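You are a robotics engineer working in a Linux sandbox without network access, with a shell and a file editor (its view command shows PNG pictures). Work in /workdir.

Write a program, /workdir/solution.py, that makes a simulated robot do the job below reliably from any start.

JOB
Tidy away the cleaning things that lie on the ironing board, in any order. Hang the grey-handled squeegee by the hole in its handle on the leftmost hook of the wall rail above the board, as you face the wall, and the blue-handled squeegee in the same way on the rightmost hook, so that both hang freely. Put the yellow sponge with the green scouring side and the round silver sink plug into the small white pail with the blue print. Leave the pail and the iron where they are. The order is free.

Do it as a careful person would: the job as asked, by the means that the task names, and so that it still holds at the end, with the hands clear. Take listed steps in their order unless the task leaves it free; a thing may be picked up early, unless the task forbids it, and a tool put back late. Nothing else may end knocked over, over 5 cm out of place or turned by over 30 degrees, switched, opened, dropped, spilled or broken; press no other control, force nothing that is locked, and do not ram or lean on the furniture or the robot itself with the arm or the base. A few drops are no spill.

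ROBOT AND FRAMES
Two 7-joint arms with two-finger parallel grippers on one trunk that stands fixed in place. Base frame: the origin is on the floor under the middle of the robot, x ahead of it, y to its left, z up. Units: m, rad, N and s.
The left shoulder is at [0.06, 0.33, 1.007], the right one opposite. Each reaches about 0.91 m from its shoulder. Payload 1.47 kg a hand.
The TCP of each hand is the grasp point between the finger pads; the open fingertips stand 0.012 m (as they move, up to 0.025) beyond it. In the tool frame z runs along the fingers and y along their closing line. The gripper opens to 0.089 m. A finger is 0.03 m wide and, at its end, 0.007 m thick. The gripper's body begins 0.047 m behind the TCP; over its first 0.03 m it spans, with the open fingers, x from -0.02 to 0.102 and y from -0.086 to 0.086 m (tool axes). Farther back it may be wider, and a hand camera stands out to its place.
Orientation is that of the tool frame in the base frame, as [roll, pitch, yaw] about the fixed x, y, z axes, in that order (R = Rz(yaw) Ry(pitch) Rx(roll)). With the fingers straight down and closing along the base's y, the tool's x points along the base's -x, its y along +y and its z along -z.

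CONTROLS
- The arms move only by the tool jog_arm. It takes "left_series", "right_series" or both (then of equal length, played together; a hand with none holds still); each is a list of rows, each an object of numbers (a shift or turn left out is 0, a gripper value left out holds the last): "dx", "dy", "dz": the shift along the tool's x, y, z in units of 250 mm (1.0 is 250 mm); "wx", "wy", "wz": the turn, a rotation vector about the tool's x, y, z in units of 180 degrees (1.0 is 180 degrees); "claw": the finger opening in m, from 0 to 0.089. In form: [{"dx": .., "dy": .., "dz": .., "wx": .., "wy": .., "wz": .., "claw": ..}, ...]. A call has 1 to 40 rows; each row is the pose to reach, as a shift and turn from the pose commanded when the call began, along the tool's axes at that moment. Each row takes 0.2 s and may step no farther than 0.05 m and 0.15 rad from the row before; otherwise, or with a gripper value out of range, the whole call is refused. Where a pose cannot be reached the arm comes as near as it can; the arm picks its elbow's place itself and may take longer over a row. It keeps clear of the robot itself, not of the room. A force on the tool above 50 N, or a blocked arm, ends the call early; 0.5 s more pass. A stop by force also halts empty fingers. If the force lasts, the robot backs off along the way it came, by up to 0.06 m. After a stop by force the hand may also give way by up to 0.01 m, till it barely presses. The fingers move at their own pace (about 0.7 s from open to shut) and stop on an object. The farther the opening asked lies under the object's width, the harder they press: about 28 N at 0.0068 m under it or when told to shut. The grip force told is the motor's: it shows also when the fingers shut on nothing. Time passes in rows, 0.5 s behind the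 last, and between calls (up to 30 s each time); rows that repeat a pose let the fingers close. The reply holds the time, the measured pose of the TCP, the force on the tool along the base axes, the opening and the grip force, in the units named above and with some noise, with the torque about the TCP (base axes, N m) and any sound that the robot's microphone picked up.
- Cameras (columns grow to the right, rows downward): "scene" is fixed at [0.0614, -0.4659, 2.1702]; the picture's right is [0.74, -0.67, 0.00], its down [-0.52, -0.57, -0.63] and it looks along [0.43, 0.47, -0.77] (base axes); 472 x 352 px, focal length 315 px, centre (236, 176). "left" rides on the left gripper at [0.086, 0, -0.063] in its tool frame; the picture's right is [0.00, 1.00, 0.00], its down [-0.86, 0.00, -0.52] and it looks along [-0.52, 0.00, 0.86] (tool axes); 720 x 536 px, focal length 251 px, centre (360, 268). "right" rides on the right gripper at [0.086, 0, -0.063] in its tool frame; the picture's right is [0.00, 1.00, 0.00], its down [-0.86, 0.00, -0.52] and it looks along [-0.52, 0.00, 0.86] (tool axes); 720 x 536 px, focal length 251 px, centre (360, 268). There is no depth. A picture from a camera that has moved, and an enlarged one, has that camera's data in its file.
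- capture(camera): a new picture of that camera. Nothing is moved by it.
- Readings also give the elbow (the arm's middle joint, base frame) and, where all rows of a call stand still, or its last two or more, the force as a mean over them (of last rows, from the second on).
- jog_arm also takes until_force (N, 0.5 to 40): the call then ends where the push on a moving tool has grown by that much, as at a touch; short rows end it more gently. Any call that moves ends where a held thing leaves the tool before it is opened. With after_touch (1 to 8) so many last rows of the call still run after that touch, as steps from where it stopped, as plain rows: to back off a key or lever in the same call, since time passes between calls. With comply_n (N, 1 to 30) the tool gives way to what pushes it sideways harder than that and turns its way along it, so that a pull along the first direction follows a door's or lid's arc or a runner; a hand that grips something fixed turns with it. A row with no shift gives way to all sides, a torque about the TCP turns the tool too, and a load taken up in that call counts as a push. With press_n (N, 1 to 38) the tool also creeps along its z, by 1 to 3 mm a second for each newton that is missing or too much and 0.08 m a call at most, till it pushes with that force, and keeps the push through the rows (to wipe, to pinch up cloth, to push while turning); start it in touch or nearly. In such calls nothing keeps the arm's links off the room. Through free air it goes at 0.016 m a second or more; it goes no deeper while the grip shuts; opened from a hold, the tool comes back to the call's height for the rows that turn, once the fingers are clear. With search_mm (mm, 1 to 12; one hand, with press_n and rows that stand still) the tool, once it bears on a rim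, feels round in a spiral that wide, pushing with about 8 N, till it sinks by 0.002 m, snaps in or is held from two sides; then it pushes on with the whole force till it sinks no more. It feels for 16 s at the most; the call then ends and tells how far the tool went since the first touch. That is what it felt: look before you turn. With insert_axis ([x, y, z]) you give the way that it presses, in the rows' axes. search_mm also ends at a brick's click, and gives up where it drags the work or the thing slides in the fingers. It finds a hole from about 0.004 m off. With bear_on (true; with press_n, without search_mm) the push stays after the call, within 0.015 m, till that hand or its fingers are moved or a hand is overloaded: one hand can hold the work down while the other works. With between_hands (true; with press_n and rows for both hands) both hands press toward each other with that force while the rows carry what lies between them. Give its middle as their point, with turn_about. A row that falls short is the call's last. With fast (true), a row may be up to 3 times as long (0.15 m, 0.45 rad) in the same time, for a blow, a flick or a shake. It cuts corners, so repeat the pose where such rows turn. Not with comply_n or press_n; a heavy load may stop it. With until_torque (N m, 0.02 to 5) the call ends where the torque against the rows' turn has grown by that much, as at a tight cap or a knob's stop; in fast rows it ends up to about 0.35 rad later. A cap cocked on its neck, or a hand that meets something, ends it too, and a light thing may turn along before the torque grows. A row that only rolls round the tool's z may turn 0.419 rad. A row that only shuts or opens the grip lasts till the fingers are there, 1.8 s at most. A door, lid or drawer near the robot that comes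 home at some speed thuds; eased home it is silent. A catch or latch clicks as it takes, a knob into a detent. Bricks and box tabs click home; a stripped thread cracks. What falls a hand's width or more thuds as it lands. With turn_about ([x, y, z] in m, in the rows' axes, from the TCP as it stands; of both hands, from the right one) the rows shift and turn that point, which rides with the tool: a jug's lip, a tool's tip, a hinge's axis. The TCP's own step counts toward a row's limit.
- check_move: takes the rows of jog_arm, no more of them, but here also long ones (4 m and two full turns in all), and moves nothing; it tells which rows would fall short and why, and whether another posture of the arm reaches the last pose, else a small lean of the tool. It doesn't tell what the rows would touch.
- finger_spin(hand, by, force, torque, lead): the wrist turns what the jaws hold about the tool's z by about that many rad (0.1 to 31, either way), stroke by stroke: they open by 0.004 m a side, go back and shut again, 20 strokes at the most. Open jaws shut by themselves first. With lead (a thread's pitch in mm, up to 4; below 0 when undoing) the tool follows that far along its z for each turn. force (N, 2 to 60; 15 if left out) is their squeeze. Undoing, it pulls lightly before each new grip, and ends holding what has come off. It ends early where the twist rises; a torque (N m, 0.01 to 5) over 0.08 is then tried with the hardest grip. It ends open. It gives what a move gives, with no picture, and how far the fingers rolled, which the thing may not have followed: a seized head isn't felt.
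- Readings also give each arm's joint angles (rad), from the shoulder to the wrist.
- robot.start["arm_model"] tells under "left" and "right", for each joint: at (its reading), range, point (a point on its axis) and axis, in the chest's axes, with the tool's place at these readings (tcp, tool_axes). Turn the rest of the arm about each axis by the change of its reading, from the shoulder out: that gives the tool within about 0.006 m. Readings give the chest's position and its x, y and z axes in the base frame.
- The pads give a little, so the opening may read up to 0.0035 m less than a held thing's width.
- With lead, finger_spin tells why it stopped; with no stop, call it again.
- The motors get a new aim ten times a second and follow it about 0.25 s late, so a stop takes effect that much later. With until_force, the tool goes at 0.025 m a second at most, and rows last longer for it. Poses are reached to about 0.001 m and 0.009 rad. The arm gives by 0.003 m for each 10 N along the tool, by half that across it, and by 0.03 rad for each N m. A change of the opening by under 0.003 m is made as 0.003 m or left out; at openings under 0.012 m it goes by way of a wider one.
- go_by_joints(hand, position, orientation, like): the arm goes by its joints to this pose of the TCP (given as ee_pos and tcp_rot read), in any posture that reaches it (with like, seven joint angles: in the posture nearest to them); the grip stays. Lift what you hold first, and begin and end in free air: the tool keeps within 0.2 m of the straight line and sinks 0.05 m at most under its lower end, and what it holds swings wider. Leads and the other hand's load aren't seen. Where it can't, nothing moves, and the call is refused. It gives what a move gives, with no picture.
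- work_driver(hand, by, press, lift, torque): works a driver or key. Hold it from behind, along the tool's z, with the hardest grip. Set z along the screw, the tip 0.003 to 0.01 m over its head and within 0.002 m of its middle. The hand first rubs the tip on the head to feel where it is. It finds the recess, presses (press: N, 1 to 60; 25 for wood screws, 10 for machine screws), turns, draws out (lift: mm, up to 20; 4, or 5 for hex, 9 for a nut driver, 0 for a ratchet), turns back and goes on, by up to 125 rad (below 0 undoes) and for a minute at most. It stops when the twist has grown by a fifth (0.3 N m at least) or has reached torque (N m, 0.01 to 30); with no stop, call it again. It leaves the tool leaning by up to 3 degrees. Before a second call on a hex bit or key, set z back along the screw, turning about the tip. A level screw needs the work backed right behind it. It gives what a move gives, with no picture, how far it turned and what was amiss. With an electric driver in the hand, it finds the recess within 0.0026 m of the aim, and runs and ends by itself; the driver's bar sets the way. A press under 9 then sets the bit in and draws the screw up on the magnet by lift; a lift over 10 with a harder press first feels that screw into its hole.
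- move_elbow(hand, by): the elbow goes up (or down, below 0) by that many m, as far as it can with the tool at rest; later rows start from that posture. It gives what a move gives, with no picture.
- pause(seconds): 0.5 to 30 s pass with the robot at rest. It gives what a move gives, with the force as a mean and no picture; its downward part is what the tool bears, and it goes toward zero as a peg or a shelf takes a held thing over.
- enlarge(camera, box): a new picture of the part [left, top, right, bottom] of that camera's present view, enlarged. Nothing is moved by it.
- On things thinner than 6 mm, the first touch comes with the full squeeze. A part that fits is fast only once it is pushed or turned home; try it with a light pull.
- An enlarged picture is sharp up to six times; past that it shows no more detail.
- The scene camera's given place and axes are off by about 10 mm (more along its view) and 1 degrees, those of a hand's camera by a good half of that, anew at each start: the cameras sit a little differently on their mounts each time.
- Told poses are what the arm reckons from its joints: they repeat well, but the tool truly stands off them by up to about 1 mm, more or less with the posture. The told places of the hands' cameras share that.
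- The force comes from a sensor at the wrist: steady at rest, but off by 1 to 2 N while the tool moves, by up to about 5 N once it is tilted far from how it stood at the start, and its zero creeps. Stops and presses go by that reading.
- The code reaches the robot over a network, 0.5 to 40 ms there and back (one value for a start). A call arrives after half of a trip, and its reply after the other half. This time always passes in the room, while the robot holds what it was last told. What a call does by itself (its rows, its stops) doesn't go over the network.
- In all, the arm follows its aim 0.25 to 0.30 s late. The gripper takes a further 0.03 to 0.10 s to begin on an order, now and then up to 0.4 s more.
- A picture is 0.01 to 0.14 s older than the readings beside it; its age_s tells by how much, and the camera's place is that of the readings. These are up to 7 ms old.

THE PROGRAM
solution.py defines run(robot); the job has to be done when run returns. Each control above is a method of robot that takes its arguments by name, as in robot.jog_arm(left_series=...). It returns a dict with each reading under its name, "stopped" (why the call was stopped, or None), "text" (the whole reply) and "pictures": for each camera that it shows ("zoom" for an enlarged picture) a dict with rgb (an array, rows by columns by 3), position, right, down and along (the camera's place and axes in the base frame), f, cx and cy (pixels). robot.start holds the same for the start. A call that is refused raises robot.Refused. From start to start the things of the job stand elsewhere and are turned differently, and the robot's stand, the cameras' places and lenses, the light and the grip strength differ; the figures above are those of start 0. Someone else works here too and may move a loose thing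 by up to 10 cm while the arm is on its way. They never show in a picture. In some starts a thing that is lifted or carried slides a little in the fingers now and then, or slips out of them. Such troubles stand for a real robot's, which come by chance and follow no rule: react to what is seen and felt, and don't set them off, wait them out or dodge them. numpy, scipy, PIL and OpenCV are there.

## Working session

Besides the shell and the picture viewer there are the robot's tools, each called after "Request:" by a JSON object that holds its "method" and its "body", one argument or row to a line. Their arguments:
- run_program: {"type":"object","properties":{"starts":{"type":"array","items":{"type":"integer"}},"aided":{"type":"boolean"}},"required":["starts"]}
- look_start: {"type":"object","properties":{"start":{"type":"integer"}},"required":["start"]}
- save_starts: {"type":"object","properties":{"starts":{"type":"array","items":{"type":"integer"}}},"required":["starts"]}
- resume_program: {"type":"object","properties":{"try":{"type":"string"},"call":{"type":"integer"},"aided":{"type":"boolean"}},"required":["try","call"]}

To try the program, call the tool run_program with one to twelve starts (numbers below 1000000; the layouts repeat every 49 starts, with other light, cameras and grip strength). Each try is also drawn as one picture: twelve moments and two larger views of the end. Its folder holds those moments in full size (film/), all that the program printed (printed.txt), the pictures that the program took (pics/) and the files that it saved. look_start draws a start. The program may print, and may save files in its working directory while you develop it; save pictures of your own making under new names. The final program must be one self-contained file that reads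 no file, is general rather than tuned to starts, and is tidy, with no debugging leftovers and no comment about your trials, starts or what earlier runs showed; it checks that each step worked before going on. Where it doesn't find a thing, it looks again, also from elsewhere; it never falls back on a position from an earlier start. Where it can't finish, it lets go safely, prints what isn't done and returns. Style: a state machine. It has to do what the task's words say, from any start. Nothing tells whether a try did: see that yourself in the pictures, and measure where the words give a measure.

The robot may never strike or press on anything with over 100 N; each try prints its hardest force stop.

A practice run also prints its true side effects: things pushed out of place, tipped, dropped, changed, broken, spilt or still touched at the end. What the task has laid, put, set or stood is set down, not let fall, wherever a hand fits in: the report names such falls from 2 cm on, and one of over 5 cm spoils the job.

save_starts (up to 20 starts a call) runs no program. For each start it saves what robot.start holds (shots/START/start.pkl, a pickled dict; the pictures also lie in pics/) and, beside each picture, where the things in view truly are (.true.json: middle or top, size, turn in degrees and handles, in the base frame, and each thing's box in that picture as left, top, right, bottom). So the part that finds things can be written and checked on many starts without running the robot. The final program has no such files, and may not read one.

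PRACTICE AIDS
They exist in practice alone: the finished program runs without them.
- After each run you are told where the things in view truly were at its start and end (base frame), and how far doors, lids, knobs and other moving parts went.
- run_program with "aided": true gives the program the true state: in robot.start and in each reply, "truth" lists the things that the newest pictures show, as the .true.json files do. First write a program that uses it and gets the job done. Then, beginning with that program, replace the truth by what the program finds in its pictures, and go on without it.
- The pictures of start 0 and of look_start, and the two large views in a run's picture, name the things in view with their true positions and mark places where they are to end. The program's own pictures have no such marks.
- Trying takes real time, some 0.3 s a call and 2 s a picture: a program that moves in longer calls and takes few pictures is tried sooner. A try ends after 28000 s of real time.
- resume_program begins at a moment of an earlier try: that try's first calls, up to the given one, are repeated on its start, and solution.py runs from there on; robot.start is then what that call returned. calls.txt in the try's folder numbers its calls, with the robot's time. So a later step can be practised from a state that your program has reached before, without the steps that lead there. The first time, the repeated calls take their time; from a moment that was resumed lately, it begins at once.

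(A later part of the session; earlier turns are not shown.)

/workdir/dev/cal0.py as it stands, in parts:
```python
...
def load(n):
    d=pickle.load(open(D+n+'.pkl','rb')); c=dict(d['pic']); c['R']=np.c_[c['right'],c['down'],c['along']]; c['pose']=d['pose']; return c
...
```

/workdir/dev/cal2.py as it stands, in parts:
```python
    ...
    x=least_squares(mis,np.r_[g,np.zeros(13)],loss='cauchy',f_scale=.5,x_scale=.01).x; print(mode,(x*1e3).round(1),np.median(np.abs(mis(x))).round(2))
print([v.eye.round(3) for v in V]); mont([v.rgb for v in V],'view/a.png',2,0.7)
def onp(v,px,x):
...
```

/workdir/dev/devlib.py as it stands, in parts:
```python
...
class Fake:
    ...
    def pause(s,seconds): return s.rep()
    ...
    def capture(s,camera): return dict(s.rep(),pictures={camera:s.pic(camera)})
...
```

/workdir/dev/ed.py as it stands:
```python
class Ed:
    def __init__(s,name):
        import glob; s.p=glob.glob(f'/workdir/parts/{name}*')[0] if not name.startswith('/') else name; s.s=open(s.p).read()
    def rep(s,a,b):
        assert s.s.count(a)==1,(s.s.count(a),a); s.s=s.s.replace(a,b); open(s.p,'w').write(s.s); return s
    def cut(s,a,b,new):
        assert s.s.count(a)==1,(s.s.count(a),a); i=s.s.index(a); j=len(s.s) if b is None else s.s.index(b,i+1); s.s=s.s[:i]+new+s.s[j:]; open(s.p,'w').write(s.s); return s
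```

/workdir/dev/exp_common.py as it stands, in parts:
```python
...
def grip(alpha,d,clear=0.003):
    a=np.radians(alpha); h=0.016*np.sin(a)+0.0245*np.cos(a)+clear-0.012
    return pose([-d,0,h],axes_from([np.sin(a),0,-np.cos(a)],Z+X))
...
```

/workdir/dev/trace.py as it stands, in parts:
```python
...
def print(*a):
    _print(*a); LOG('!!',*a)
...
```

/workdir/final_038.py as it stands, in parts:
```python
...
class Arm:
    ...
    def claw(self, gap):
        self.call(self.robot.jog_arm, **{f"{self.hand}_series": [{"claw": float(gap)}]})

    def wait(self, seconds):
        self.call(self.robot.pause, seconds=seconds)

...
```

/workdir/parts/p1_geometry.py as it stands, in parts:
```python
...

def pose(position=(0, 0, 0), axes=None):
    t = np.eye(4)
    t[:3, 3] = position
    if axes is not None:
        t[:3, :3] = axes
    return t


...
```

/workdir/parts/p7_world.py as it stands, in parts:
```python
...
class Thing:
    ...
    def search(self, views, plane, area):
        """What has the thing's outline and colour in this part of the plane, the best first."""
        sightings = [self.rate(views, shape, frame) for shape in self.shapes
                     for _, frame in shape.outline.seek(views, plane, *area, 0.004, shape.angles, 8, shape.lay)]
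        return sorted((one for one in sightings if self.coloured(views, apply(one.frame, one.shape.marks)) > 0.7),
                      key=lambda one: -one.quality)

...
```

Request:
{"method": "run_program", "body": {
  "starts": [273,274,276,277,281,282,283,289,293,263]
}}

```text
start 273: the program ran to its end; ended at 733 s after 522 calls; force stops 0; side effects: none; picture: runs/039_start273/film.png
truly, at the start (base frame, m): plug middle [0.192, 0.009, 0.893], turned 133.0 degrees; yogurt pail middle [0.379, 0.103, 0.937], turned 97.0 degrees; squeegee middle [0.425, 0.345, 0.892], turned 176.0 degrees; left laundry hook rail hook top [0.64, 0.25, 1.555], turned -90.0 degrees; squeegee middle [0.291, -0.167, 0.892], turned 10.0 degrees; right laundry hook rail hook top [0.64, -0.25, 1.555], turned -90.0 degrees; sponge middle [0.218, 0.246, 0.895], turned 6.0 degrees; pail handle middle [0.426, 0.109, 0.949], turned to -0.0 degrees (shut 0.0, open 200.0); iron heat dial middle [0.36, 0.629, 0.939], turned to 0.0 degrees (shut 0.0, open 270.0)
truly, at the end (base frame, m): yogurt pail middle [0.379, 0.103, 0.937], turned 97.0 degrees; squeegee middle [0.635, 0.25, 1.472], turned 89.0 degrees; left laundry hook rail hook top [0.64, 0.25, 1.555], turned -90.0 degrees; squeegee middle [0.635, -0.25, 1.472], turned 90.0 degrees; right laundry hook rail hook top [0.64, -0.25, 1.555], turned -90.0 degrees; sponge middle [0.388, 0.095, 0.914], turned 40.0 degrees; wool wash bottle middle [0.456, 0.707, 1.465], turned -117.0 degrees; iron middle [0.345, 0.629, 0.936], turned 0.0 degrees
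truly, parts that move: pail handle turns from 0 (shut) to 200 (open) degrees: -0 at the start, -0 to -0 on the way, -0 at the end; iron heat dial turns from 0 (shut) to 270 (open) degrees: 0 at the start, 0 to 0 on the way, 0 at the end
grasp: the fingers did not close on the sponge
all is tidied away

start 274: the program ran to its end; ended at 581 s after 418 calls; force stops 0; side effects: none; picture: runs/039_start274/film.png
truly, at the start (base frame, m): plug middle [0.252, 0.095, 0.893], turned -111.0 degrees; yogurt pail middle [0.439, 0.137, 0.937], turned -88.0 degrees; squeegee middle [0.458, 0.416, 0.892], turned 18.0 degrees; left laundry hook rail hook top [0.64, 0.15, 1.555], turned -90.0 degrees; squeegee middle [0.343, -0.104, 0.892], turned -156.0 degrees; right laundry hook rail hook top [0.64, -0.35, 1.555], turned -90.0 degrees; sponge middle [0.29, 0.211, 0.895], turned 0.0 degrees; pail handle middle [0.392, 0.135, 0.949], turned to -0.0 degrees (shut 0.0, open 200.0); wool wash bottle middle [0.456, 0.607, 1.465], turned -117.0 degrees; wool wash bottle middle [0.552, 0.606, 1.465], turned -98.0 degrees; iron heat dial middle [0.425, 0.66, 0.939], turned to 0.0 degrees (shut 0.0, open 270.0)
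truly, at the end (base frame, m): yogurt pail middle [0.439, 0.137, 0.937], turned -88.0 degrees; squeegee middle [0.635, 0.15, 1.472], turned 90.0 degrees; left laundry hook rail hook top [0.64, 0.15, 1.555], turned -90.0 degrees; squeegee middle [0.635, -0.35, 1.472], turned 89.0 degrees; right laundry hook rail hook top [0.64, -0.35, 1.555], turned -90.0 degrees; sponge middle [0.427, 0.136, 0.914], turned -54.0 degrees; wool wash bottle middle [0.456, 0.607, 1.465], turned -117.0 degrees; cedar balls box middle [0.447, 0.718, 1.43], turned -93.0 degrees; iron heat dial middle [0.425, 0.66, 0.939], turned to 0.0 degrees (shut 0.0, open 270.0)
truly, parts that move: pail handle turns from 0 (shut) to 200 (open) degrees: -0 at the start, -0 to -0 on the way, -0 at the end; iron heat dial turns from 0 (shut) to 270 (open) degrees: 0 at the start, 0 to 0 on the way, 0 at the end
all is tidied away

start 276: the program ran to its end; ended at 742 s after 509 calls; force stops 0; side effects: none; picture: runs/039_start276/film.png
truly, at the start (base frame, m): plug middle [0.256, 0.028, 0.893], turned -7.0 degrees; yogurt pail middle [0.512, 0.148, 0.937], turned 87.0 degrees; squeegee middle [0.482, 0.382, 0.892], turned -161.0 degrees; left laundry hook rail hook top [0.64, 0.15, 1.555], turned -90.0 degrees; squeegee middle [0.45, -0.069, 0.892], turned 11.0 degrees; right laundry hook rail hook top [0.64, -0.35, 1.555], turned -90.0 degrees; sponge middle [0.293, 0.189, 0.895], turned -166.0 degrees; wool wash bottle middle [0.456, 0.607, 1.465], turned -117.0 degrees; pail handle middle [0.559, 0.146, 0.949], turned to -0.0 degrees (shut 0.0, open 200.0); wool wash bottle middle [0.552, 0.606, 1.465], turned -98.0 degrees
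truly, at the end (base frame, m): yogurt pail middle [0.512, 0.148, 0.937], turned 87.0 degrees; squeegee middle [0.635, 0.15, 1.472], turned 89.0 degrees; left laundry hook rail hook top [0.64, 0.15, 1.555], turned -90.0 degrees; squeegee middle [0.635, -0.35, 1.472], turned 90.0 degrees; right laundry hook rail hook top [0.64, -0.35, 1.555], turned -90.0 degrees; sponge middle [0.502, 0.144, 0.915], turned -70.0 degrees; wool wash bottle middle [0.456, 0.607, 1.465], turned -117.0 degrees; cedar balls box middle [0.447, 0.718, 1.43], turned -93.0 degrees; cedar balls box middle [0.527, 0.719, 1.43], turned -89.0 degrees
truly, parts that move: pail handle turns from 0 (shut) to 200 (open) degrees: -0 at the start, -0 to -0 on the way, -0 at the end; iron heat dial turns from 0 (shut) to 270 (open) degrees: 0 at the start, 0 to 0 on the way, 0 at the end
grasp: the fingers did not close on the sink plug
all is tidied away

start 277: the program ran to its end; ended at 666 s after 472 calls; force stops 0; side effects: none; picture: runs/039_start277/film.png
truly, at the start (base frame, m): plug middle [0.231, 0.02, 0.893], turned -90.0 degrees; yogurt pail middle [0.421, 0.1, 0.937], turned -90.0 degrees; squeegee middle [0.408, 0.334, 0.892], turned 162.0 degrees; left laundry hook rail hook top [0.74, 0.25, 1.555], turned -90.0 degrees; squeegee middle [0.429, -0.148, 0.892], turned 175.0 degrees; right laundry hook rail hook top [0.74, -0.25, 1.555], turned -90.0 degrees; sponge middle [0.228, 0.114, 0.895], turned -173.0 degrees; pail handle middle [0.374, 0.1, 0.949], turned to -0.0 degrees (shut 0.0, open 200.0); iron heat dial middle [0.366, 0.629, 0.939], turned to 0.0 degrees (shut 0.0, open 270.0)
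truly, at the end (base frame, m): yogurt pail middle [0.421, 0.1, 0.937], turned -90.0 degrees; squeegee middle [0.735, 0.25, 1.472], turned 89.0 degrees; left laundry hook rail hook top [0.74, 0.25, 1.555], turned -90.0 degrees; squeegee middle [0.735, -0.25, 1.472], turned 90.0 degrees; right laundry hook rail hook top [0.74, -0.25, 1.555], turned -90.0 degrees; sponge middle [0.422, 0.102, 0.921], turned 89.0 degrees; iron heat dial middle [0.366, 0.629, 0.939], turned to 0.0 degrees (shut 0.0, open 270.0); iron middle [0.351, 0.629, 0.936], turned 0.0 degrees
truly, parts that move: pail handle turns from 0 (shut) to 200 (open) degrees: -0 at the start, -0 to -0 on the way, -0 at the end; iron heat dial turns from 0 (shut) to 270 (open) degrees: 0 at the start, 0 to 0 on the way, 0 at the end
align: the sink plug is not where it was
all is tidied away

start 281: the program ran to its end; ended at 603 s after 437 calls; force stops 0; side effects: none; picture: runs/039_start281/film.png
truly, at the start (base frame, m): plug middle [0.232, -0.205, 0.893], turned 55.0 degrees; yogurt pail middle [0.403, 0.061, 0.937], turned 107.0 degrees; squeegee middle [0.324, 0.328, 0.892], turned -16.0 degrees; left laundry hook rail hook top [0.69, 0.2, 1.555], turned -90.0 degrees; squeegee middle [0.405, -0.216, 0.892], turned -102.0 degrees; right laundry hook rail hook top [0.69, -0.3, 1.555], turned -90.0 degrees; sponge middle [0.224, 0.074, 0.895], turned 158.0 degrees; iron heat dial middle [0.377, 0.579, 0.939], turned to 0.0 degrees (shut 0.0, open 270.0); pail handle middle [0.448, 0.075, 0.949], turned to -0.0 degrees (shut 0.0, open 200.0); iron middle [0.362, 0.579, 0.936], turned 0.0 degrees; wool wash bottle middle [0.506, 0.657, 1.465], turned -117.0 degrees
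truly, at the end (base frame, m): yogurt pail middle [0.403, 0.061, 0.937], turned 107.0 degrees; squeegee middle [0.685, 0.2, 1.472], turned 89.0 degrees; left laundry hook rail hook top [0.69, 0.2, 1.555], turned -90.0 degrees; squeegee middle [0.685, -0.3, 1.472], turned 89.0 degrees; right laundry hook rail hook top [0.69, -0.3, 1.555], turned -90.0 degrees; sponge middle [0.404, 0.064, 0.92], turned 90.0 degrees; iron heat dial middle [0.377, 0.579, 0.939], turned to 0.0 degrees (shut 0.0, open 270.0); wool wash bottle middle [0.506, 0.657, 1.465], turned -117.0 degrees; iron middle [0.362, 0.579, 0.936], turned 0.0 degrees; cedar balls box middle [0.497, 0.768, 1.43], turned -93.0 degrees
truly, parts that move: iron heat dial turns from 0 (shut) to 270 (open) degrees: 0 at the start, 0 to 0 on the way, 0 at the end; pail handle turns from 0 (shut) to 200 (open) degrees: -0 at the start, -0 to -0 on the way, -0 at the end
all is tidied away

start 282: the program ran to its end; ended at 544 s after 419 calls; force stops 0; side effects: none; picture: runs/039_start282/film.png
truly, at the start (base frame, m): plug middle [0.213, -0.087, 0.893], turned -160.0 degrees; yogurt pail middle [0.43, 0.094, 0.937], turned -90.0 degrees; squeegee middle [0.353, 0.386, 0.892], turned 148.0 degrees; left laundry hook rail hook top [0.59, 0.2, 1.555], turned -90.0 degrees; squeegee middle [0.438, -0.169, 0.892], turned 104.0 degrees; right laundry hook rail hook top [0.59, -0.3, 1.555], turned -90.0 degrees; sponge middle [0.21, 0.117, 0.895], turned -107.0 degrees; pail handle middle [0.383, 0.094, 0.949], turned to -0.0 degrees (shut 0.0, open 200.0); wool wash bottle middle [0.406, 0.657, 1.465], turned -117.0 degrees; iron heat dial middle [0.375, 0.623, 0.939], turned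 to 0.0 degrees (shut 0.0, open 270.0); wool wash bottle middle [0.502, 0.656, 1.465], turned -98.0 degrees
truly, at the end (base frame, m): plug middle [0.43, 0.122, 0.897], turned 110.0 degrees; yogurt pail middle [0.43, 0.094, 0.937], turned -90.0 degrees; squeegee middle [0.585, 0.2, 1.472], turned 89.0 degrees; left laundry hook rail hook top [0.59, 0.2, 1.555], turned -90.0 degrees; squeegee middle [0.585, -0.3, 1.472], turned 90.0 degrees; right laundry hook rail hook top [0.59, -0.3, 1.555], turned -90.0 degrees; sponge middle [0.442, 0.093, 0.915], turned -143.0 degrees; wool wash bottle middle [0.406, 0.657, 1.465], turned -117.0 degrees; cedar balls box middle [0.397, 0.768, 1.43], turned -93.0 degrees; iron heat dial middle [0.375, 0.623, 0.939], turned to 0.0 degrees (shut 0.0, open 270.0); wool wash bottle middle [0.502, 0.656, 1.465], turned -98.0 degrees; cedar balls box middle [0.477, 0.769, 1.43], turned -89.0 degrees; iron middle [0.36, 0.623, 0.936], turned 0.0 degrees
truly, parts that move: pail handle turns from 0 (shut) to 200 (open) degrees: -0 at the start, -0 to -0 on the way, -0 at the end; iron heat dial turns from 0 (shut) to 270 (open) degrees: 0 at the start, 0 to 0 on the way, 0 at the end
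all is tidied away

start 283: the program ran to its end; ended at 595 s after 440 calls; force stops 0; side effects: none; picture: runs/039_start283/film.png
truly, at the start (base frame, m): plug middle [0.264, -0.083, 0.893], turned 178.0 degrees; yogurt pail middle [0.466, 0.113, 0.937], turned -59.0 degrees; squeegee middle [0.293, 0.373, 0.892], turned 85.0 degrees; left laundry hook rail hook top [0.64, 0.15, 1.555], turned -90.0 degrees; squeegee middle [0.416, -0.175, 0.892], turned 83.0 degrees; right laundry hook rail hook top [0.64, -0.35, 1.555], turned -90.0 degrees; sponge middle [0.277, 0.155, 0.895], turned 103.0 degrees; wool wash bottle middle [0.456, 0.607, 1.465], turned -117.0 degrees; pail handle middle [0.426, 0.089, 0.949], turned to -0.0 degrees (shut 0.0, open 200.0); wool wash bottle middle [0.552, 0.606, 1.465], turned -98.0 degrees; iron heat dial middle [0.425, 0.62, 0.939], turned to 0.0 degrees (shut 0.0, open 270.0)
truly, at the end (base frame, m): yogurt pail middle [0.466, 0.113, 0.937], turned -59.0 degrees; squeegee middle [0.635, 0.15, 1.472], turned 89.0 degrees; left laundry hook rail hook top [0.64, 0.15, 1.555], turned -90.0 degrees; squeegee middle [0.635, -0.35, 1.472], turned 89.0 degrees; right laundry hook rail hook top [0.64, -0.35, 1.555], turned -90.0 degrees; sponge middle [0.47, 0.117, 0.921], turned 61.0 degrees; wool wash bottle middle [0.456, 0.607, 1.465], turned -117.0 degrees; cedar balls box middle [0.447, 0.718, 1.43], turned -93.0 degrees
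truly, parts that move: pail handle turns from 0 (shut) to 200 (open) degrees: -0 at the start, -0 to -0 on the way, -0 at the end; iron heat dial turns from 0 (shut) to 270 (open) degrees: 0 at the start, 0 to 0 on the way, 0 at the end
all is tidied away

start 289: the program ran to its end; ended at 634 s after 454 calls; force stops 0; side effects: none; picture: runs/039_start289/film.png
truly, at the start (base frame, m): plug middle [0.312, 0.061, 0.893], turned 109.0 degrees; yogurt pail middle [0.482, 0.064, 0.937], turned -80.0 degrees; squeegee middle [0.446, 0.339, 0.892], turned -3.0 degrees; left laundry hook rail hook top [0.64, 0.15, 1.555], turned -90.0 degrees; squeegee middle [0.338, -0.172, 0.892], turned 92.0 degrees; right laundry hook rail hook top [0.64, -0.35, 1.555], turned -90.0 degrees; sponge middle [0.29, 0.171, 0.895], turned 0.0 degrees; wool wash bottle middle [0.456, 0.607, 1.465], turned -117.0 degrees; pail handle middle [0.436, 0.056, 0.949], turned to -0.0 degrees (shut 0.0, open 200.0); wool wash bottle middle [0.552, 0.606, 1.465], turned -98.0 degrees; iron heat dial middle [0.425, 0.62, 0.939], turned to 0.0 degrees (shut 0.0, open 270.0)
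truly, at the end (base frame, m): yogurt pail middle [0.482, 0.064, 0.937], turned -80.0 degrees; squeegee middle [0.635, 0.15, 1.472], turned 89.0 degrees; left laundry hook rail hook top [0.64, 0.15, 1.555], turned -90.0 degrees; squeegee middle [0.635, -0.35, 1.472], turned 90.0 degrees; right laundry hook rail hook top [0.64, -0.35, 1.555], turned -90.0 degrees; sponge middle [0.478, 0.075, 0.916], turned -62.0 degrees; wool wash bottle middle [0.456, 0.607, 1.465], turned -117.0 degrees; cedar balls box middle [0.447, 0.718, 1.43], turned -93.0 degrees; iron heat dial middle [0.425, 0.62, 0.939], turned to 0.0 degrees (shut 0.0, open 270.0)
truly, parts that move: pail handle turns from 0 (shut) to 200 (open) degrees: -0 at the start, -0 to -0 on the way, -0 at the end; iron heat dial turns from 0 (shut) to 270 (open) degrees: 0 at the start, 0 to 0 on the way, 0 at the end
all is tidied away

start 293: the program ran to its end; ended at 697 s after 509 calls; force stops 0; side effects: none; picture: runs/039_start293/film.png
truly, at the start (base frame, m): plug middle [0.263, -0.156, 0.893], turned 96.0 degrees; yogurt pail middle [0.497, 0.048, 0.937], turned 0.0 degrees; squeegee middle [0.467, 0.314, 0.892], turned -97.0 degrees; left laundry hook rail hook top [0.64, 0.15, 1.555], turned -90.0 degrees; squeegee middle [0.477, -0.214, 0.892], turned -74.0 degrees; right laundry hook rail hook top [0.64, -0.35, 1.555], turned -90.0 degrees; sponge middle [0.283, 0.064, 0.895], turned 15.0 degrees; wool wash bottle middle [0.456, 0.607, 1.465], turned -117.0 degrees; iron heat dial middle [0.425, 0.58, 0.939], turned to 0.0 degrees (shut 0.0, open 270.0); wool wash bottle middle [0.552, 0.606, 1.465], turned -98.0 degrees; iron middle [0.41, 0.58, 0.936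], turned 0.0 degrees
truly, at the end (base frame, m): yogurt pail middle [0.497, 0.048, 0.937], turned 0.0 degrees; squeegee middle [0.635, 0.15, 1.472], turned 88.0 degrees; left laundry hook rail hook top [0.64, 0.15, 1.555], turned -90.0 degrees; squeegee middle [0.635, -0.35, 1.472], turned 89.0 degrees; right laundry hook rail hook top [0.64, -0.35, 1.555], turned -90.0 degrees; sponge middle [0.498, 0.051, 0.92], turned -91.0 degrees; wool wash bottle middle [0.456, 0.607, 1.465], turned -117.0 degrees; cedar balls box middle [0.447, 0.718, 1.43], turned -93.0 degrees; iron heat dial middle [0.425, 0.58, 0.939], turned to 0.0 degrees (shut 0.0, open 270.0)
truly, parts that move: iron heat dial turns from 0 (shut) to 270 (open) degrees: 0 at the start, 0 to 0 on the way, 0 at the end; pail handle turns from 0 (shut) to 200 (open) degrees: -0 at the start, -0 to -0 on the way, -0 at the end
all is tidied away

start 263: the program ran to its end; ended at 681 s after 515 calls; force stops 0; side effects: none; picture: runs/039_start263/film.png
truly, at the start (base frame, m): plug middle [0.245, -0.324, 0.893], turned -139.0 degrees; yogurt pail middle [0.592, -0.284, 0.937], turned -134.0 degrees; squeegee middle [0.747, -0.103, 0.892], turned -21.0 degrees; left laundry hook rail hook top [0.7, -0.276, 1.555], turned -135.0 degrees; squeegee middle [0.329, -0.442, 0.892], turned -135.0 degrees; right laundry hook rail hook top [0.346, -0.629, 1.555], turned -135.0 degrees; sponge middle [0.469, -0.094, 0.895], turned 49.0 degrees; pail handle middle [0.558, -0.25, 0.949], turned to -0.0 degrees (shut 0.0, open 200.0); ironing board middle [0.471, -0.3, 0.439], turned -135.0 degrees
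truly, at the end (base frame, m): plug middle [0.621, -0.291, 0.897], turned 71.0 degrees; yogurt pail middle [0.592, -0.284, 0.937], turned -134.0 degrees; squeegee middle [0.697, -0.272, 1.472], turned 44.0 degrees; left laundry hook rail hook top [0.7, -0.276, 1.555], turned -135.0 degrees; squeegee middle [0.343, -0.626, 1.472], turned 44.0 degrees; right laundry hook rail hook top [0.346, -0.629, 1.555], turned -135.0 degrees; sponge middle [0.582, -0.276, 0.914], turned 35.0 degrees
truly, parts that move: pail handle turns from 0 (shut) to 200 (open) degrees: -0 at the start, -0 to -0 on the way, -0 at the end; iron heat dial turns from 0 (shut) to 270 (open) degrees: 0 at the start, 0 to 0 on the way, 0 at the end
the way to the sponge is planned anew
all is tidied away
```

```bash
cd /workdir && ls runs/039_start273/film | tr '\n' ' '; cat runs/039_start273/pics/006_right.json | head -c 600; cat > dev/proof.py <<'EOF'
import sys,glob,json,cv2,numpy as np
# usage: proof.py RUN start:x,y ...
run=sys.argv[1]; tiles=[]
for a in sys.argv[2:]:
    s,xy=a.split(':'); p=np.array([*map(float,xy.split(',')),0.88]); d=f'runs/{run}_start{s}'
    got=[]
    for j in sorted(glob.glob(d+'/pics/*.json')):
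        if 'zoom' in j or 'scene' in j or '.true' in j: continue
        c=json.load(open(j)); c=c.get('camera',c) if isinstance(c.get('camera'),dict) else c
        e=np.array(c['position']); v=p-e
        if np.linalg.norm(v[:2])<0.13 and v@np.array(c['along'])/np.linalg.norm(v)>0.998 and e[2]>1.12: got.append(j)
    ims=[cv2.resize(cv2.imread(g[:-4]+'png')[268-125:268+125,360-125:360+125],(190,190)) for g in (got[0],got[-1])]
    f=cv2.imread(d+'/film.png')[400:590,985:1255]
    t=np.hstack(ims+[f]); t=np.clip(t*1.35,0,255).astype(np.uint8); cv2.putText(t,s,(3,16),0,0.55,(0,255,255),2); tiles.append(t)
if len(tiles)%2: tiles.append(tiles[0]*0)
cv2.imwrite('view/a.png',np.vstack([np.hstack(tiles[i:i+2]) for i in range(0,len(tiles),2)]))
EOF
python dev/proof.py 039 273:0.379,0.103 274:0.439,0.137 276:0.512,0.148 277:0.421,0.1 281:0.403,0.061 282:0.43,0.094 283:0.466,0.113 289:0.482,0.064 293:0.497,0.048 263:0.592,-0.284
```

```text
00_0s.png 01_37s.png 02_62s.png 03_97s.png 04_125s.png 05_182s.png 06_232s.png 07_326s.png 08_408s.png 09_562s.png 10_657s.png 11_733s.png cat: runs/039_start273/pics/006_right.json: No such file or directory
```

View /workdir/view/a.png

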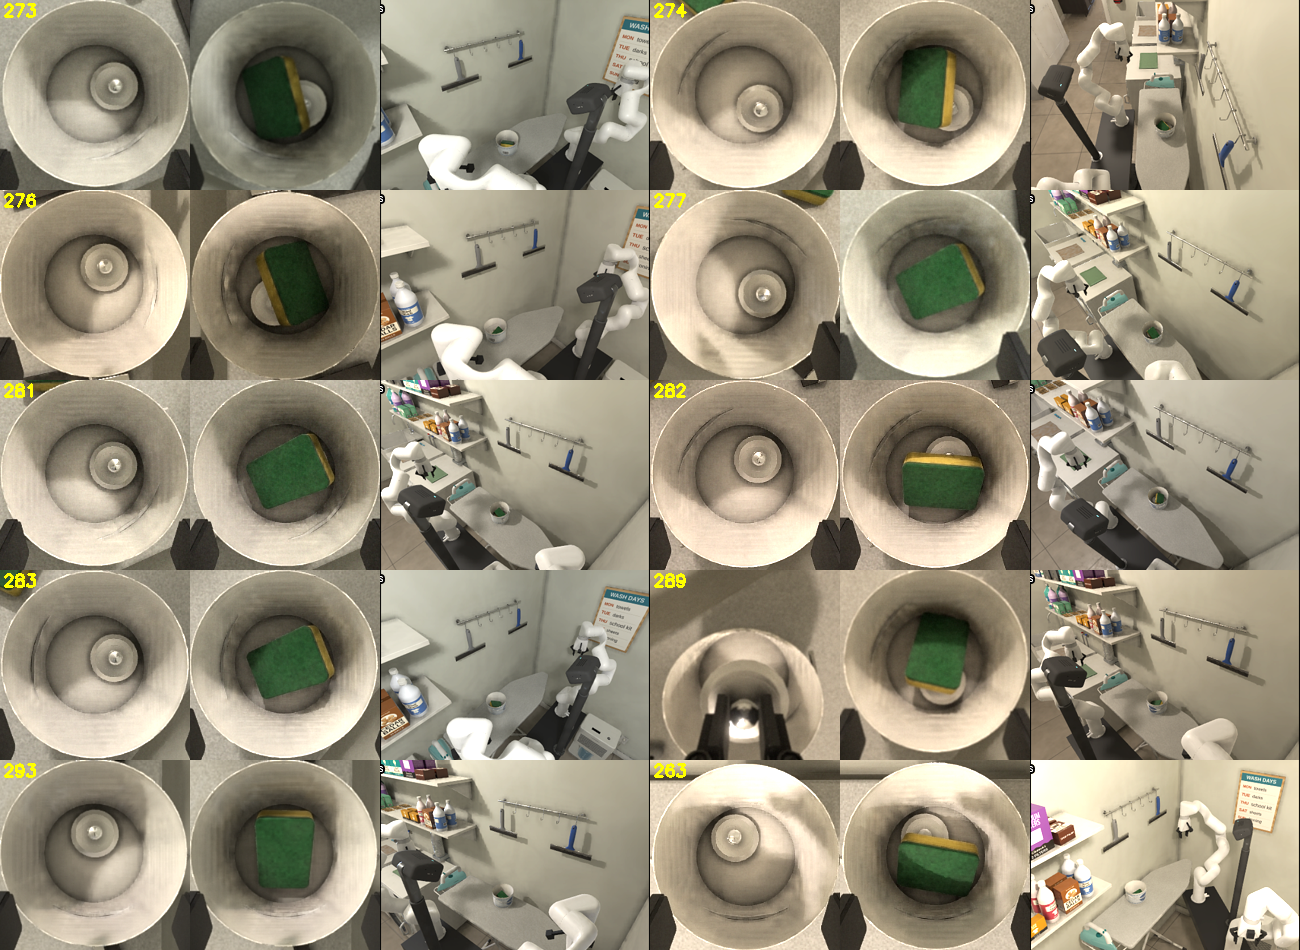

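```bash
cd /workdir && for s in 273 276; do ls runs/039_start$s/pics | grep png | sed 's/.png//' | sed -n 15,50p | tr '\n' ' '; echo; done
```

```text
100_left 114_right 127_right 132_right 137_right 141_right 151_right 162_right 170_right 175_right 179_right 199_right 202_right 209_left 218_left 222_left 227_left 231_left 239_left 249_left 253_left 258_left 262_left 275_left 283_left 293_left 298_left 302_left 308_zoom 321_zoom 324_zoom 327_zoom 329_zoom 332_zoom 336_zoom 345_zoom 
092_left 105_right 108_right 113_right 118_right 122_right 135_right 139_right 148_left 166_left 174_left 179_left 183_left 193_left 203_left 211_left 216_left 220_left 230_left 240_left 247_left 251_left 256_left 267_left 275_left 283_left 287_left 291_left 298_zoom 304_zoom 307_zoom 310_zoom 312_zoom 315_zoom 319_zoom 328_zoom 
```

```bash
cd /workdir && python - <<'EOF'
import cv2,numpy as np
rows=[]
for s,names in ((273,['170_right','175_right','179_right','202_right']),(276,['113_right','118_right','122_right','139_right'])):
    r=[]
    for n in names:
        im=cv2.resize(cv2.imread(f'runs/039_start{s}/pics/{n}.png'),(432,322),interpolation=cv2.INTER_AREA); cv2.putText(im,f'{s} {n}',(3,16),0,0.55,(0,255,255),2); r.append(im)
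    rows.append(np.hstack(r))
cv2.imwrite('view/a.png',np.vstack(rows))
EOF
sed -n 160,185p runs/039_start273/calls.txt | tr '\n' ';'; echo; sed -n 105,128p runs/039_start276/calls.txt | tr '\n' ';'; grep -h "# gap" runs/03[467]*/log.txt | awk '{printf "%s ", $3}'
```

```text
160 242.5 s go_by_joints;161 243.8 s go_by_joints;162 244.7 s jog_arm;163 245.9 s go_by_joints;164 247.3 s go_by_joints;165 248.0 s jog_arm;166 249.2 s go_by_joints;167 250.2 s pause;168 250.2 s capture;169 252.7 s jog_arm;170 253.7 s pause;171 253.7 s capture;172 260.5 s jog_arm;173 263.9 s jog_arm;174 265.4 s go_by_joints;175 267.2 s jog_arm;176 268.2 s pause;177 268.2 s capture;178 269.7 s jog_arm;179 271.1 s go_by_joints;180 272.5 s jog_arm;181 273.9 s go_by_joints;182 275.4 s jog_arm;183 276.8 s go_by_joints;184 277.8 s pause;185 277.8 s capture;
105 166.2 s jog_arm;106 167.5 s go_by_joints;107 168.5 s jog_arm;108 169.8 s go_by_joints;109 170.7 s jog_arm;110 171.8 s pause;111 171.8 s capture;112 173.7 s jog_arm;113 174.7 s pause;114 174.8 s capture;115 176.0 s jog_arm;116 177.2 s go_by_joints;117 179.1 s jog_arm;118 181.1 s go_by_joints;119 184.6 s jog_arm;120 189.7 s jog_arm;121 190.7 s pause;122 190.7 s capture;123 193.6 s jog_arm;124 194.9 s go_by_joints;125 197.1 s jog_arm;126 198.4 s go_by_joints;127 200.8 s jog_arm;128 201.9 s go_by_joints;0.0 0.0208 0.0508 0.0288 0.0288 0.0205 0.0513 0.0281 0.0293 0.0285 0.0208 0.0512 0.0283 0.0293 0.0283 0.0283 0.02 0.0508 0.0293 0.0284 0.0284 0.0201 0.0519 0.0288 0.0285 0.0288 0.0285 0.0205 0.0512 0.0287 0.0287 0.0281 0.0208 0.0512 0.0284 0.0288 0.0284 0.0207 0.0507 0.0289 0.0283 0.0293 0.0283 0.0205 0.0512 0.0284 0.029 0.0281 0.0208 0.0512 0.0289 0.0289 0.0289 0.0289 0.0289 0.0289 0.0208 0.0512 0.0289 0.0283 0.0289 0.0283 0.0208 0.0512 0.0283 0.0289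 0.0283 0.0208 0.0512 0.0288 0.0283 0.0292 0.0283 0.0208 0.0205 0.0513 0.0289 0.0284 0.0289 0.0284 0.0208 0.0512 0.0288 0.0284 0.0292 0.028 0.0208 0.0508 0.0284 0.0288 0.0284 
```

View /workdir/view/a.png

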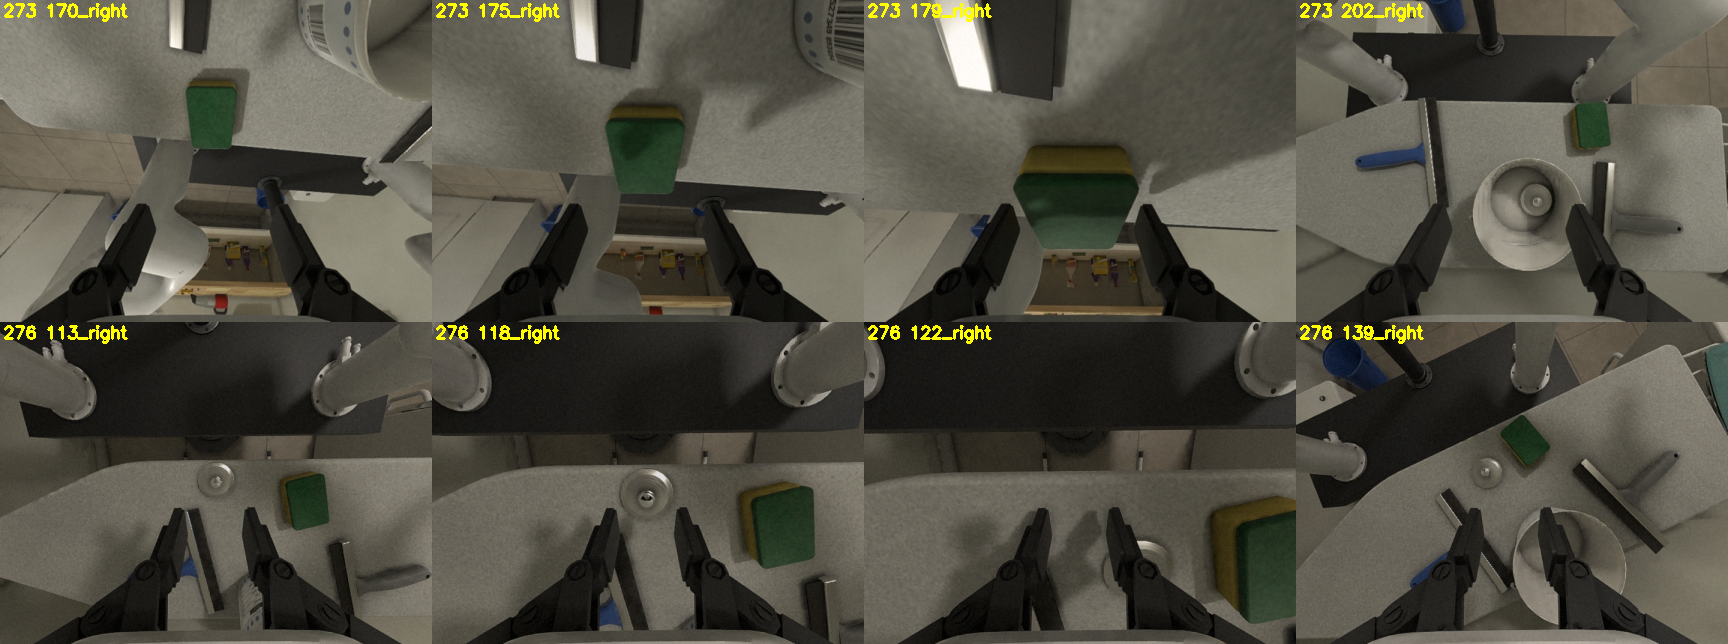

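```bash
cd /workdir && grep -n capture runs/039_start273/calls.txt | sed -n 17,25p | tr '\n' ';'; echo; ls runs/039_start273/pics | grep png | grep -v ^000 | cat -n | sed -n 17,25p | tr '\n' ';'; sed -n 192,215p runs/039_start273/calls.txt | tr '\n' ';'
cat > solution.py <<'EOF'
def run(robot):
    s=robot.start
    print(s["text"][:900])
    for k in range(3):
        r=robot.pause(seconds=0.5); print(r["clock"],r["right_finger_gap"],r["right_finger_force"])
    robot.capture(camera="right")
EOF
```

```text
117:117 169.6 s capture;126:126 180.4 s capture;135:135 202.5 s capture;142:142 214.7 s capture;146:146 220.7 s capture;150:150 225.7 s capture;168:168 250.2 s capture;171:171 253.7 s capture;177:177 268.2 s capture;
    17	141_right.png;    18	151_right.png;    19	162_right.png;    20	170_right.png;    21	175_right.png;    22	179_right.png;    23	199_right.png;    24	202_right.png;    25	209_left.png;192 295.3 s pause;193 295.3 s capture;194 296.1 s jog_arm;195 299.3 s jog_arm;196 300.3 s pause;197 300.3 s capture;198 301.8 s jog_arm;199 302.9 s jog_arm;200 304.5 s jog_arm;201 306.0 s pause;202 308.3 s jog_arm;203 309.3 s pause;204 309.3 s capture;205 310.8 s pause;206 311.6 s jog_arm;207 318.3 s jog_arm;208 319.5 s jog_arm;209 326.1 s jog_arm;210 327.0 s jog_arm;211 328.6 s jog_arm;212 329.6 s pause;213 329.7 s capture;214 337.5 s jog_arm;215 340.9 s jog_arm;
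```

Request:
{"method": "resume_program", "body": {
  "try": "039_start273",
  "call": 151
}}

```text
start 273: the program ran to its end; ended at 230 s after 4 calls; force stops 0; side effects: sponge is still touched; picture: runs/040_start273/film.png
truly, at the start (base frame, m): plug middle [0.192, 0.009, 0.893], turned 133.0 degrees; yogurt pail middle [0.379, 0.103, 0.937], turned 97.0 degrees; squeegee middle [0.425, 0.345, 0.892], turned 176.0 degrees; left laundry hook rail hook top [0.64, 0.25, 1.555], turned -90.0 degrees; squeegee middle [0.291, -0.167, 0.892], turned 10.0 degrees; right laundry hook rail hook top [0.64, -0.25, 1.555], turned -90.0 degrees; sponge middle [0.218, 0.246, 0.895], turned 6.0 degrees; pail handle middle [0.426, 0.109, 0.949], turned to -0.0 degrees (shut 0.0, open 200.0); iron heat dial middle [0.36, 0.629, 0.939], turned to 0.0 degrees (shut 0.0, open 270.0)
truly, at the end (base frame, m): plug middle [0.38, 0.132, 0.897], turned 73.0 degrees; yogurt pail middle [0.379, 0.103, 0.937], turned 97.0 degrees; squeegee middle [0.425, 0.345, 0.892], turned 176.0 degrees; left laundry hook rail hook top [0.64, 0.25, 1.555], turned -90.0 degrees; squeegee middle [0.291, -0.167, 0.892], turned 10.0 degrees; right laundry hook rail hook top [0.64, -0.25, 1.555], turned -90.0 degrees; sponge middle [0.219, 0.246, 0.897], turned 6.0 degrees; ironing board middle [0.345, 0.07, 0.439], turned -90.0 degrees; pail handle middle [0.426, 0.109, 0.949], turned to -0.0 degrees (shut 0.0, open 200.0); iron heat dial middle [0.36, 0.629, 0.939], turned to 0.0 degrees (shut 0.0, open 270.0); wool wash bottle middle [0.456, 0.707, 1.465], turned -117.0 degrees; iron middle [0.345, 0.629, 0.936], turned 0.0 degrees
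truly, parts that move: pail handle turns from 0 (shut) to 200 (open) degrees: -0 at the start, -0 to -0 on the way, -0 at the end; iron heat dial turns from 0 (shut) to 270 (open) degrees: 0 at the start, 0 to 0 on the way, 0 at the end
clock: 227.2
left_ee_pos: [0.146, 0.5644, 1.2468]
left_tcp_rot: [-3.14, 0.0, -1.92]
left_ft_force: [0.1, 0.1, 0.1]
left_mean force: [0.19, 0.12, 0.22]
left_ft_torque: [-0.01, 0.0, 0.0]
left_finger_gap: 0.0887
left_finger_force: 0.1
left_joint angles: [0.874, -1.119, -0.422, 1.566, -0.703, 2.538, -1.85]
left_elbow: [-0.0791, 0.5301, 1.178]
right_ee_pos: [0.2176, 0.2461, 0.915]
right_tcp_rot: [-3.138, 0.209, 0.1]
right_ft_force: [0.7, 0.5, 3.6]
right_mean force: [0.18, -0.37, 2.68]
right_ft_torque: [-0.01, -0.06, 0.01]
right_finger_gap: 0.0428
right_finger_force: 6.8
right_joint angles: [0.696, 0.667, 0.75, 1.438, -0.25, 1.258, 1.33]
right_elbow: [0.1988, -0.1671, 1.2132]
right joints allow a turn about the tool's z of: [1.92, -4.712]
chest position: [-0.0, -0.0001, 1.0069]
chest axes: [[1.0, 0.0, 0.0], [0.0, 1.0, 0.0], [0.0, 0.0, 1.0]]
228.2 0.0507 2.8
229.2 0.0507 1.6
230.2 0.0507 2.4
```

```bash
cd /workdir && cp final_038.py solution.py; sed -n 146,156p runs/039_start273/calls.txt | tr '\n' ';'
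```

```text
146 220.7 s capture;147 221.5 s jog_arm;148 224.7 s jog_arm;149 225.7 s pause;150 225.7 s capture;151 227.2 s jog_arm;152 228.8 s jog_arm;153 231.7 s jog_arm;154 235.9 s jog_arm;155 236.9 s jog_arm;156 238.2 s go_by_joints;
```

```bash
cd /workdir && python - <<'EOF'
import glob,re
for f in sorted(glob.glob('runs/0[23]*/log.txt')):
    if '/035_' in f: continue
    L=open(f).read().split('\n')
    for i,l in enumerate(L):
        m=re.search(r'the (.*) has slipped',l)
        if m:
            n=m.group(1)
            why=next(x for x in L[i-1::-1] if x.startswith('!!'))
            b=next((x for x in L[i::-1] if 'found '+n in x),''); a=next((x for x in L[i:] if 'found '+n in x),'')
            print(f[5:17],n[:5],why[3:12],re.findall(r'row \d+',why),b.split(n)[-1],'->',a.split(n)[-1].replace('searched',''))
EOF
```

```text
030_start18/ spong grasp: th []  q0.37 [ 0.4703 -0.0931] 49  ->  q0.37 [ 0.4414 -0.1764] 48 
031_start107 spong grasp: th []  q0.43 [0.3153 0.0976] 109  ->  q0.39 [0.3154 0.0978] 110 
031_start107 grey  grasp: th ['row 3']  q0.16 [ 0.5461 -0.1692] 77 searched ->  q0.37 [ 0.5472 -0.1678] 74 
031_start131 sink  grasp: th []  q0.25 [ 0.3154 -0.0488] 1  ->  q0.19 [ 0.3179 -0.0493] 1 
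031_start131 sink  grasp: th ['row 4']  q0.24 [ 0.3189 -0.0497] 1  ->  q0.20 [ 0.3189 -0.0494] 1 
031_start131 grey  grasp: th ['row 5']  q0.17 [0.4448 0.3813] 80 searched ->  q0.25 [0.4491 0.3831] 79 
031_start132 blue  go_to_pla ['row 5']  q0.23 [ 0.2951 -0.279 ] -180  ->  q0.00 [ 0.2949 -0.2757] -180 
031_start141 sink  grasp: th ['row 3']  q0.29 [ 0.2987 -0.0658] 1  ->  q0.25 [ 0.2974 -0.0662] 1 
031_start141 spong grasp: th []  q0.00 [0.2822 0.0386] 121 searched ->  q0.42 [ 0.3002 -0.0485] 121 
034_start236 blue  grasp: th ['row 4']  q0.32 [ 0.4202 -0.1042] 106  ->  q0.30 [ 0.4179 -0.1013] 106 
037_start206 grey  grasp: th ['row 5']  q0.25 [0.3642 0.3942] 115  ->  q0.32 [0.3598 0.3995] 116 
037_start206 blue  grasp: th ['row 5']  q0.28 [ 0.361  -0.1517] 102  ->  q0.33 [ 0.3601 -0.1456] 103 
037_start206 grey  grasp: th ['row 3']  q0.29 [0.3609 0.3984] 115  ->  q0.31 [0.3604 0.4008] 116 
037_start213 sink  grasp: th ['row 5']  q0.23 [ 0.338  -0.1008] 1  ->  q0.25 [ 0.3356 -0.1004] 1 
```

```bash
cd /workdir && python - <<'EOF'
import sys; sys.path.insert(0,'dev')
from ed import Ed
Ed('p9').rep('''        arm.claw(grip.squeeze)
''','''        arm.claw(grip.squeeze)
        arm.wait(0.7)
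''')
EOF
bash dev/final.sh; diff solution.py final_038.py; cp solution.py final_041.py
```

```text
UNDEFINED top self
unused local seek {'total'}
write-only attrs set()
1899 lines ok
1588d1587
<         arm.wait(0.7)
```

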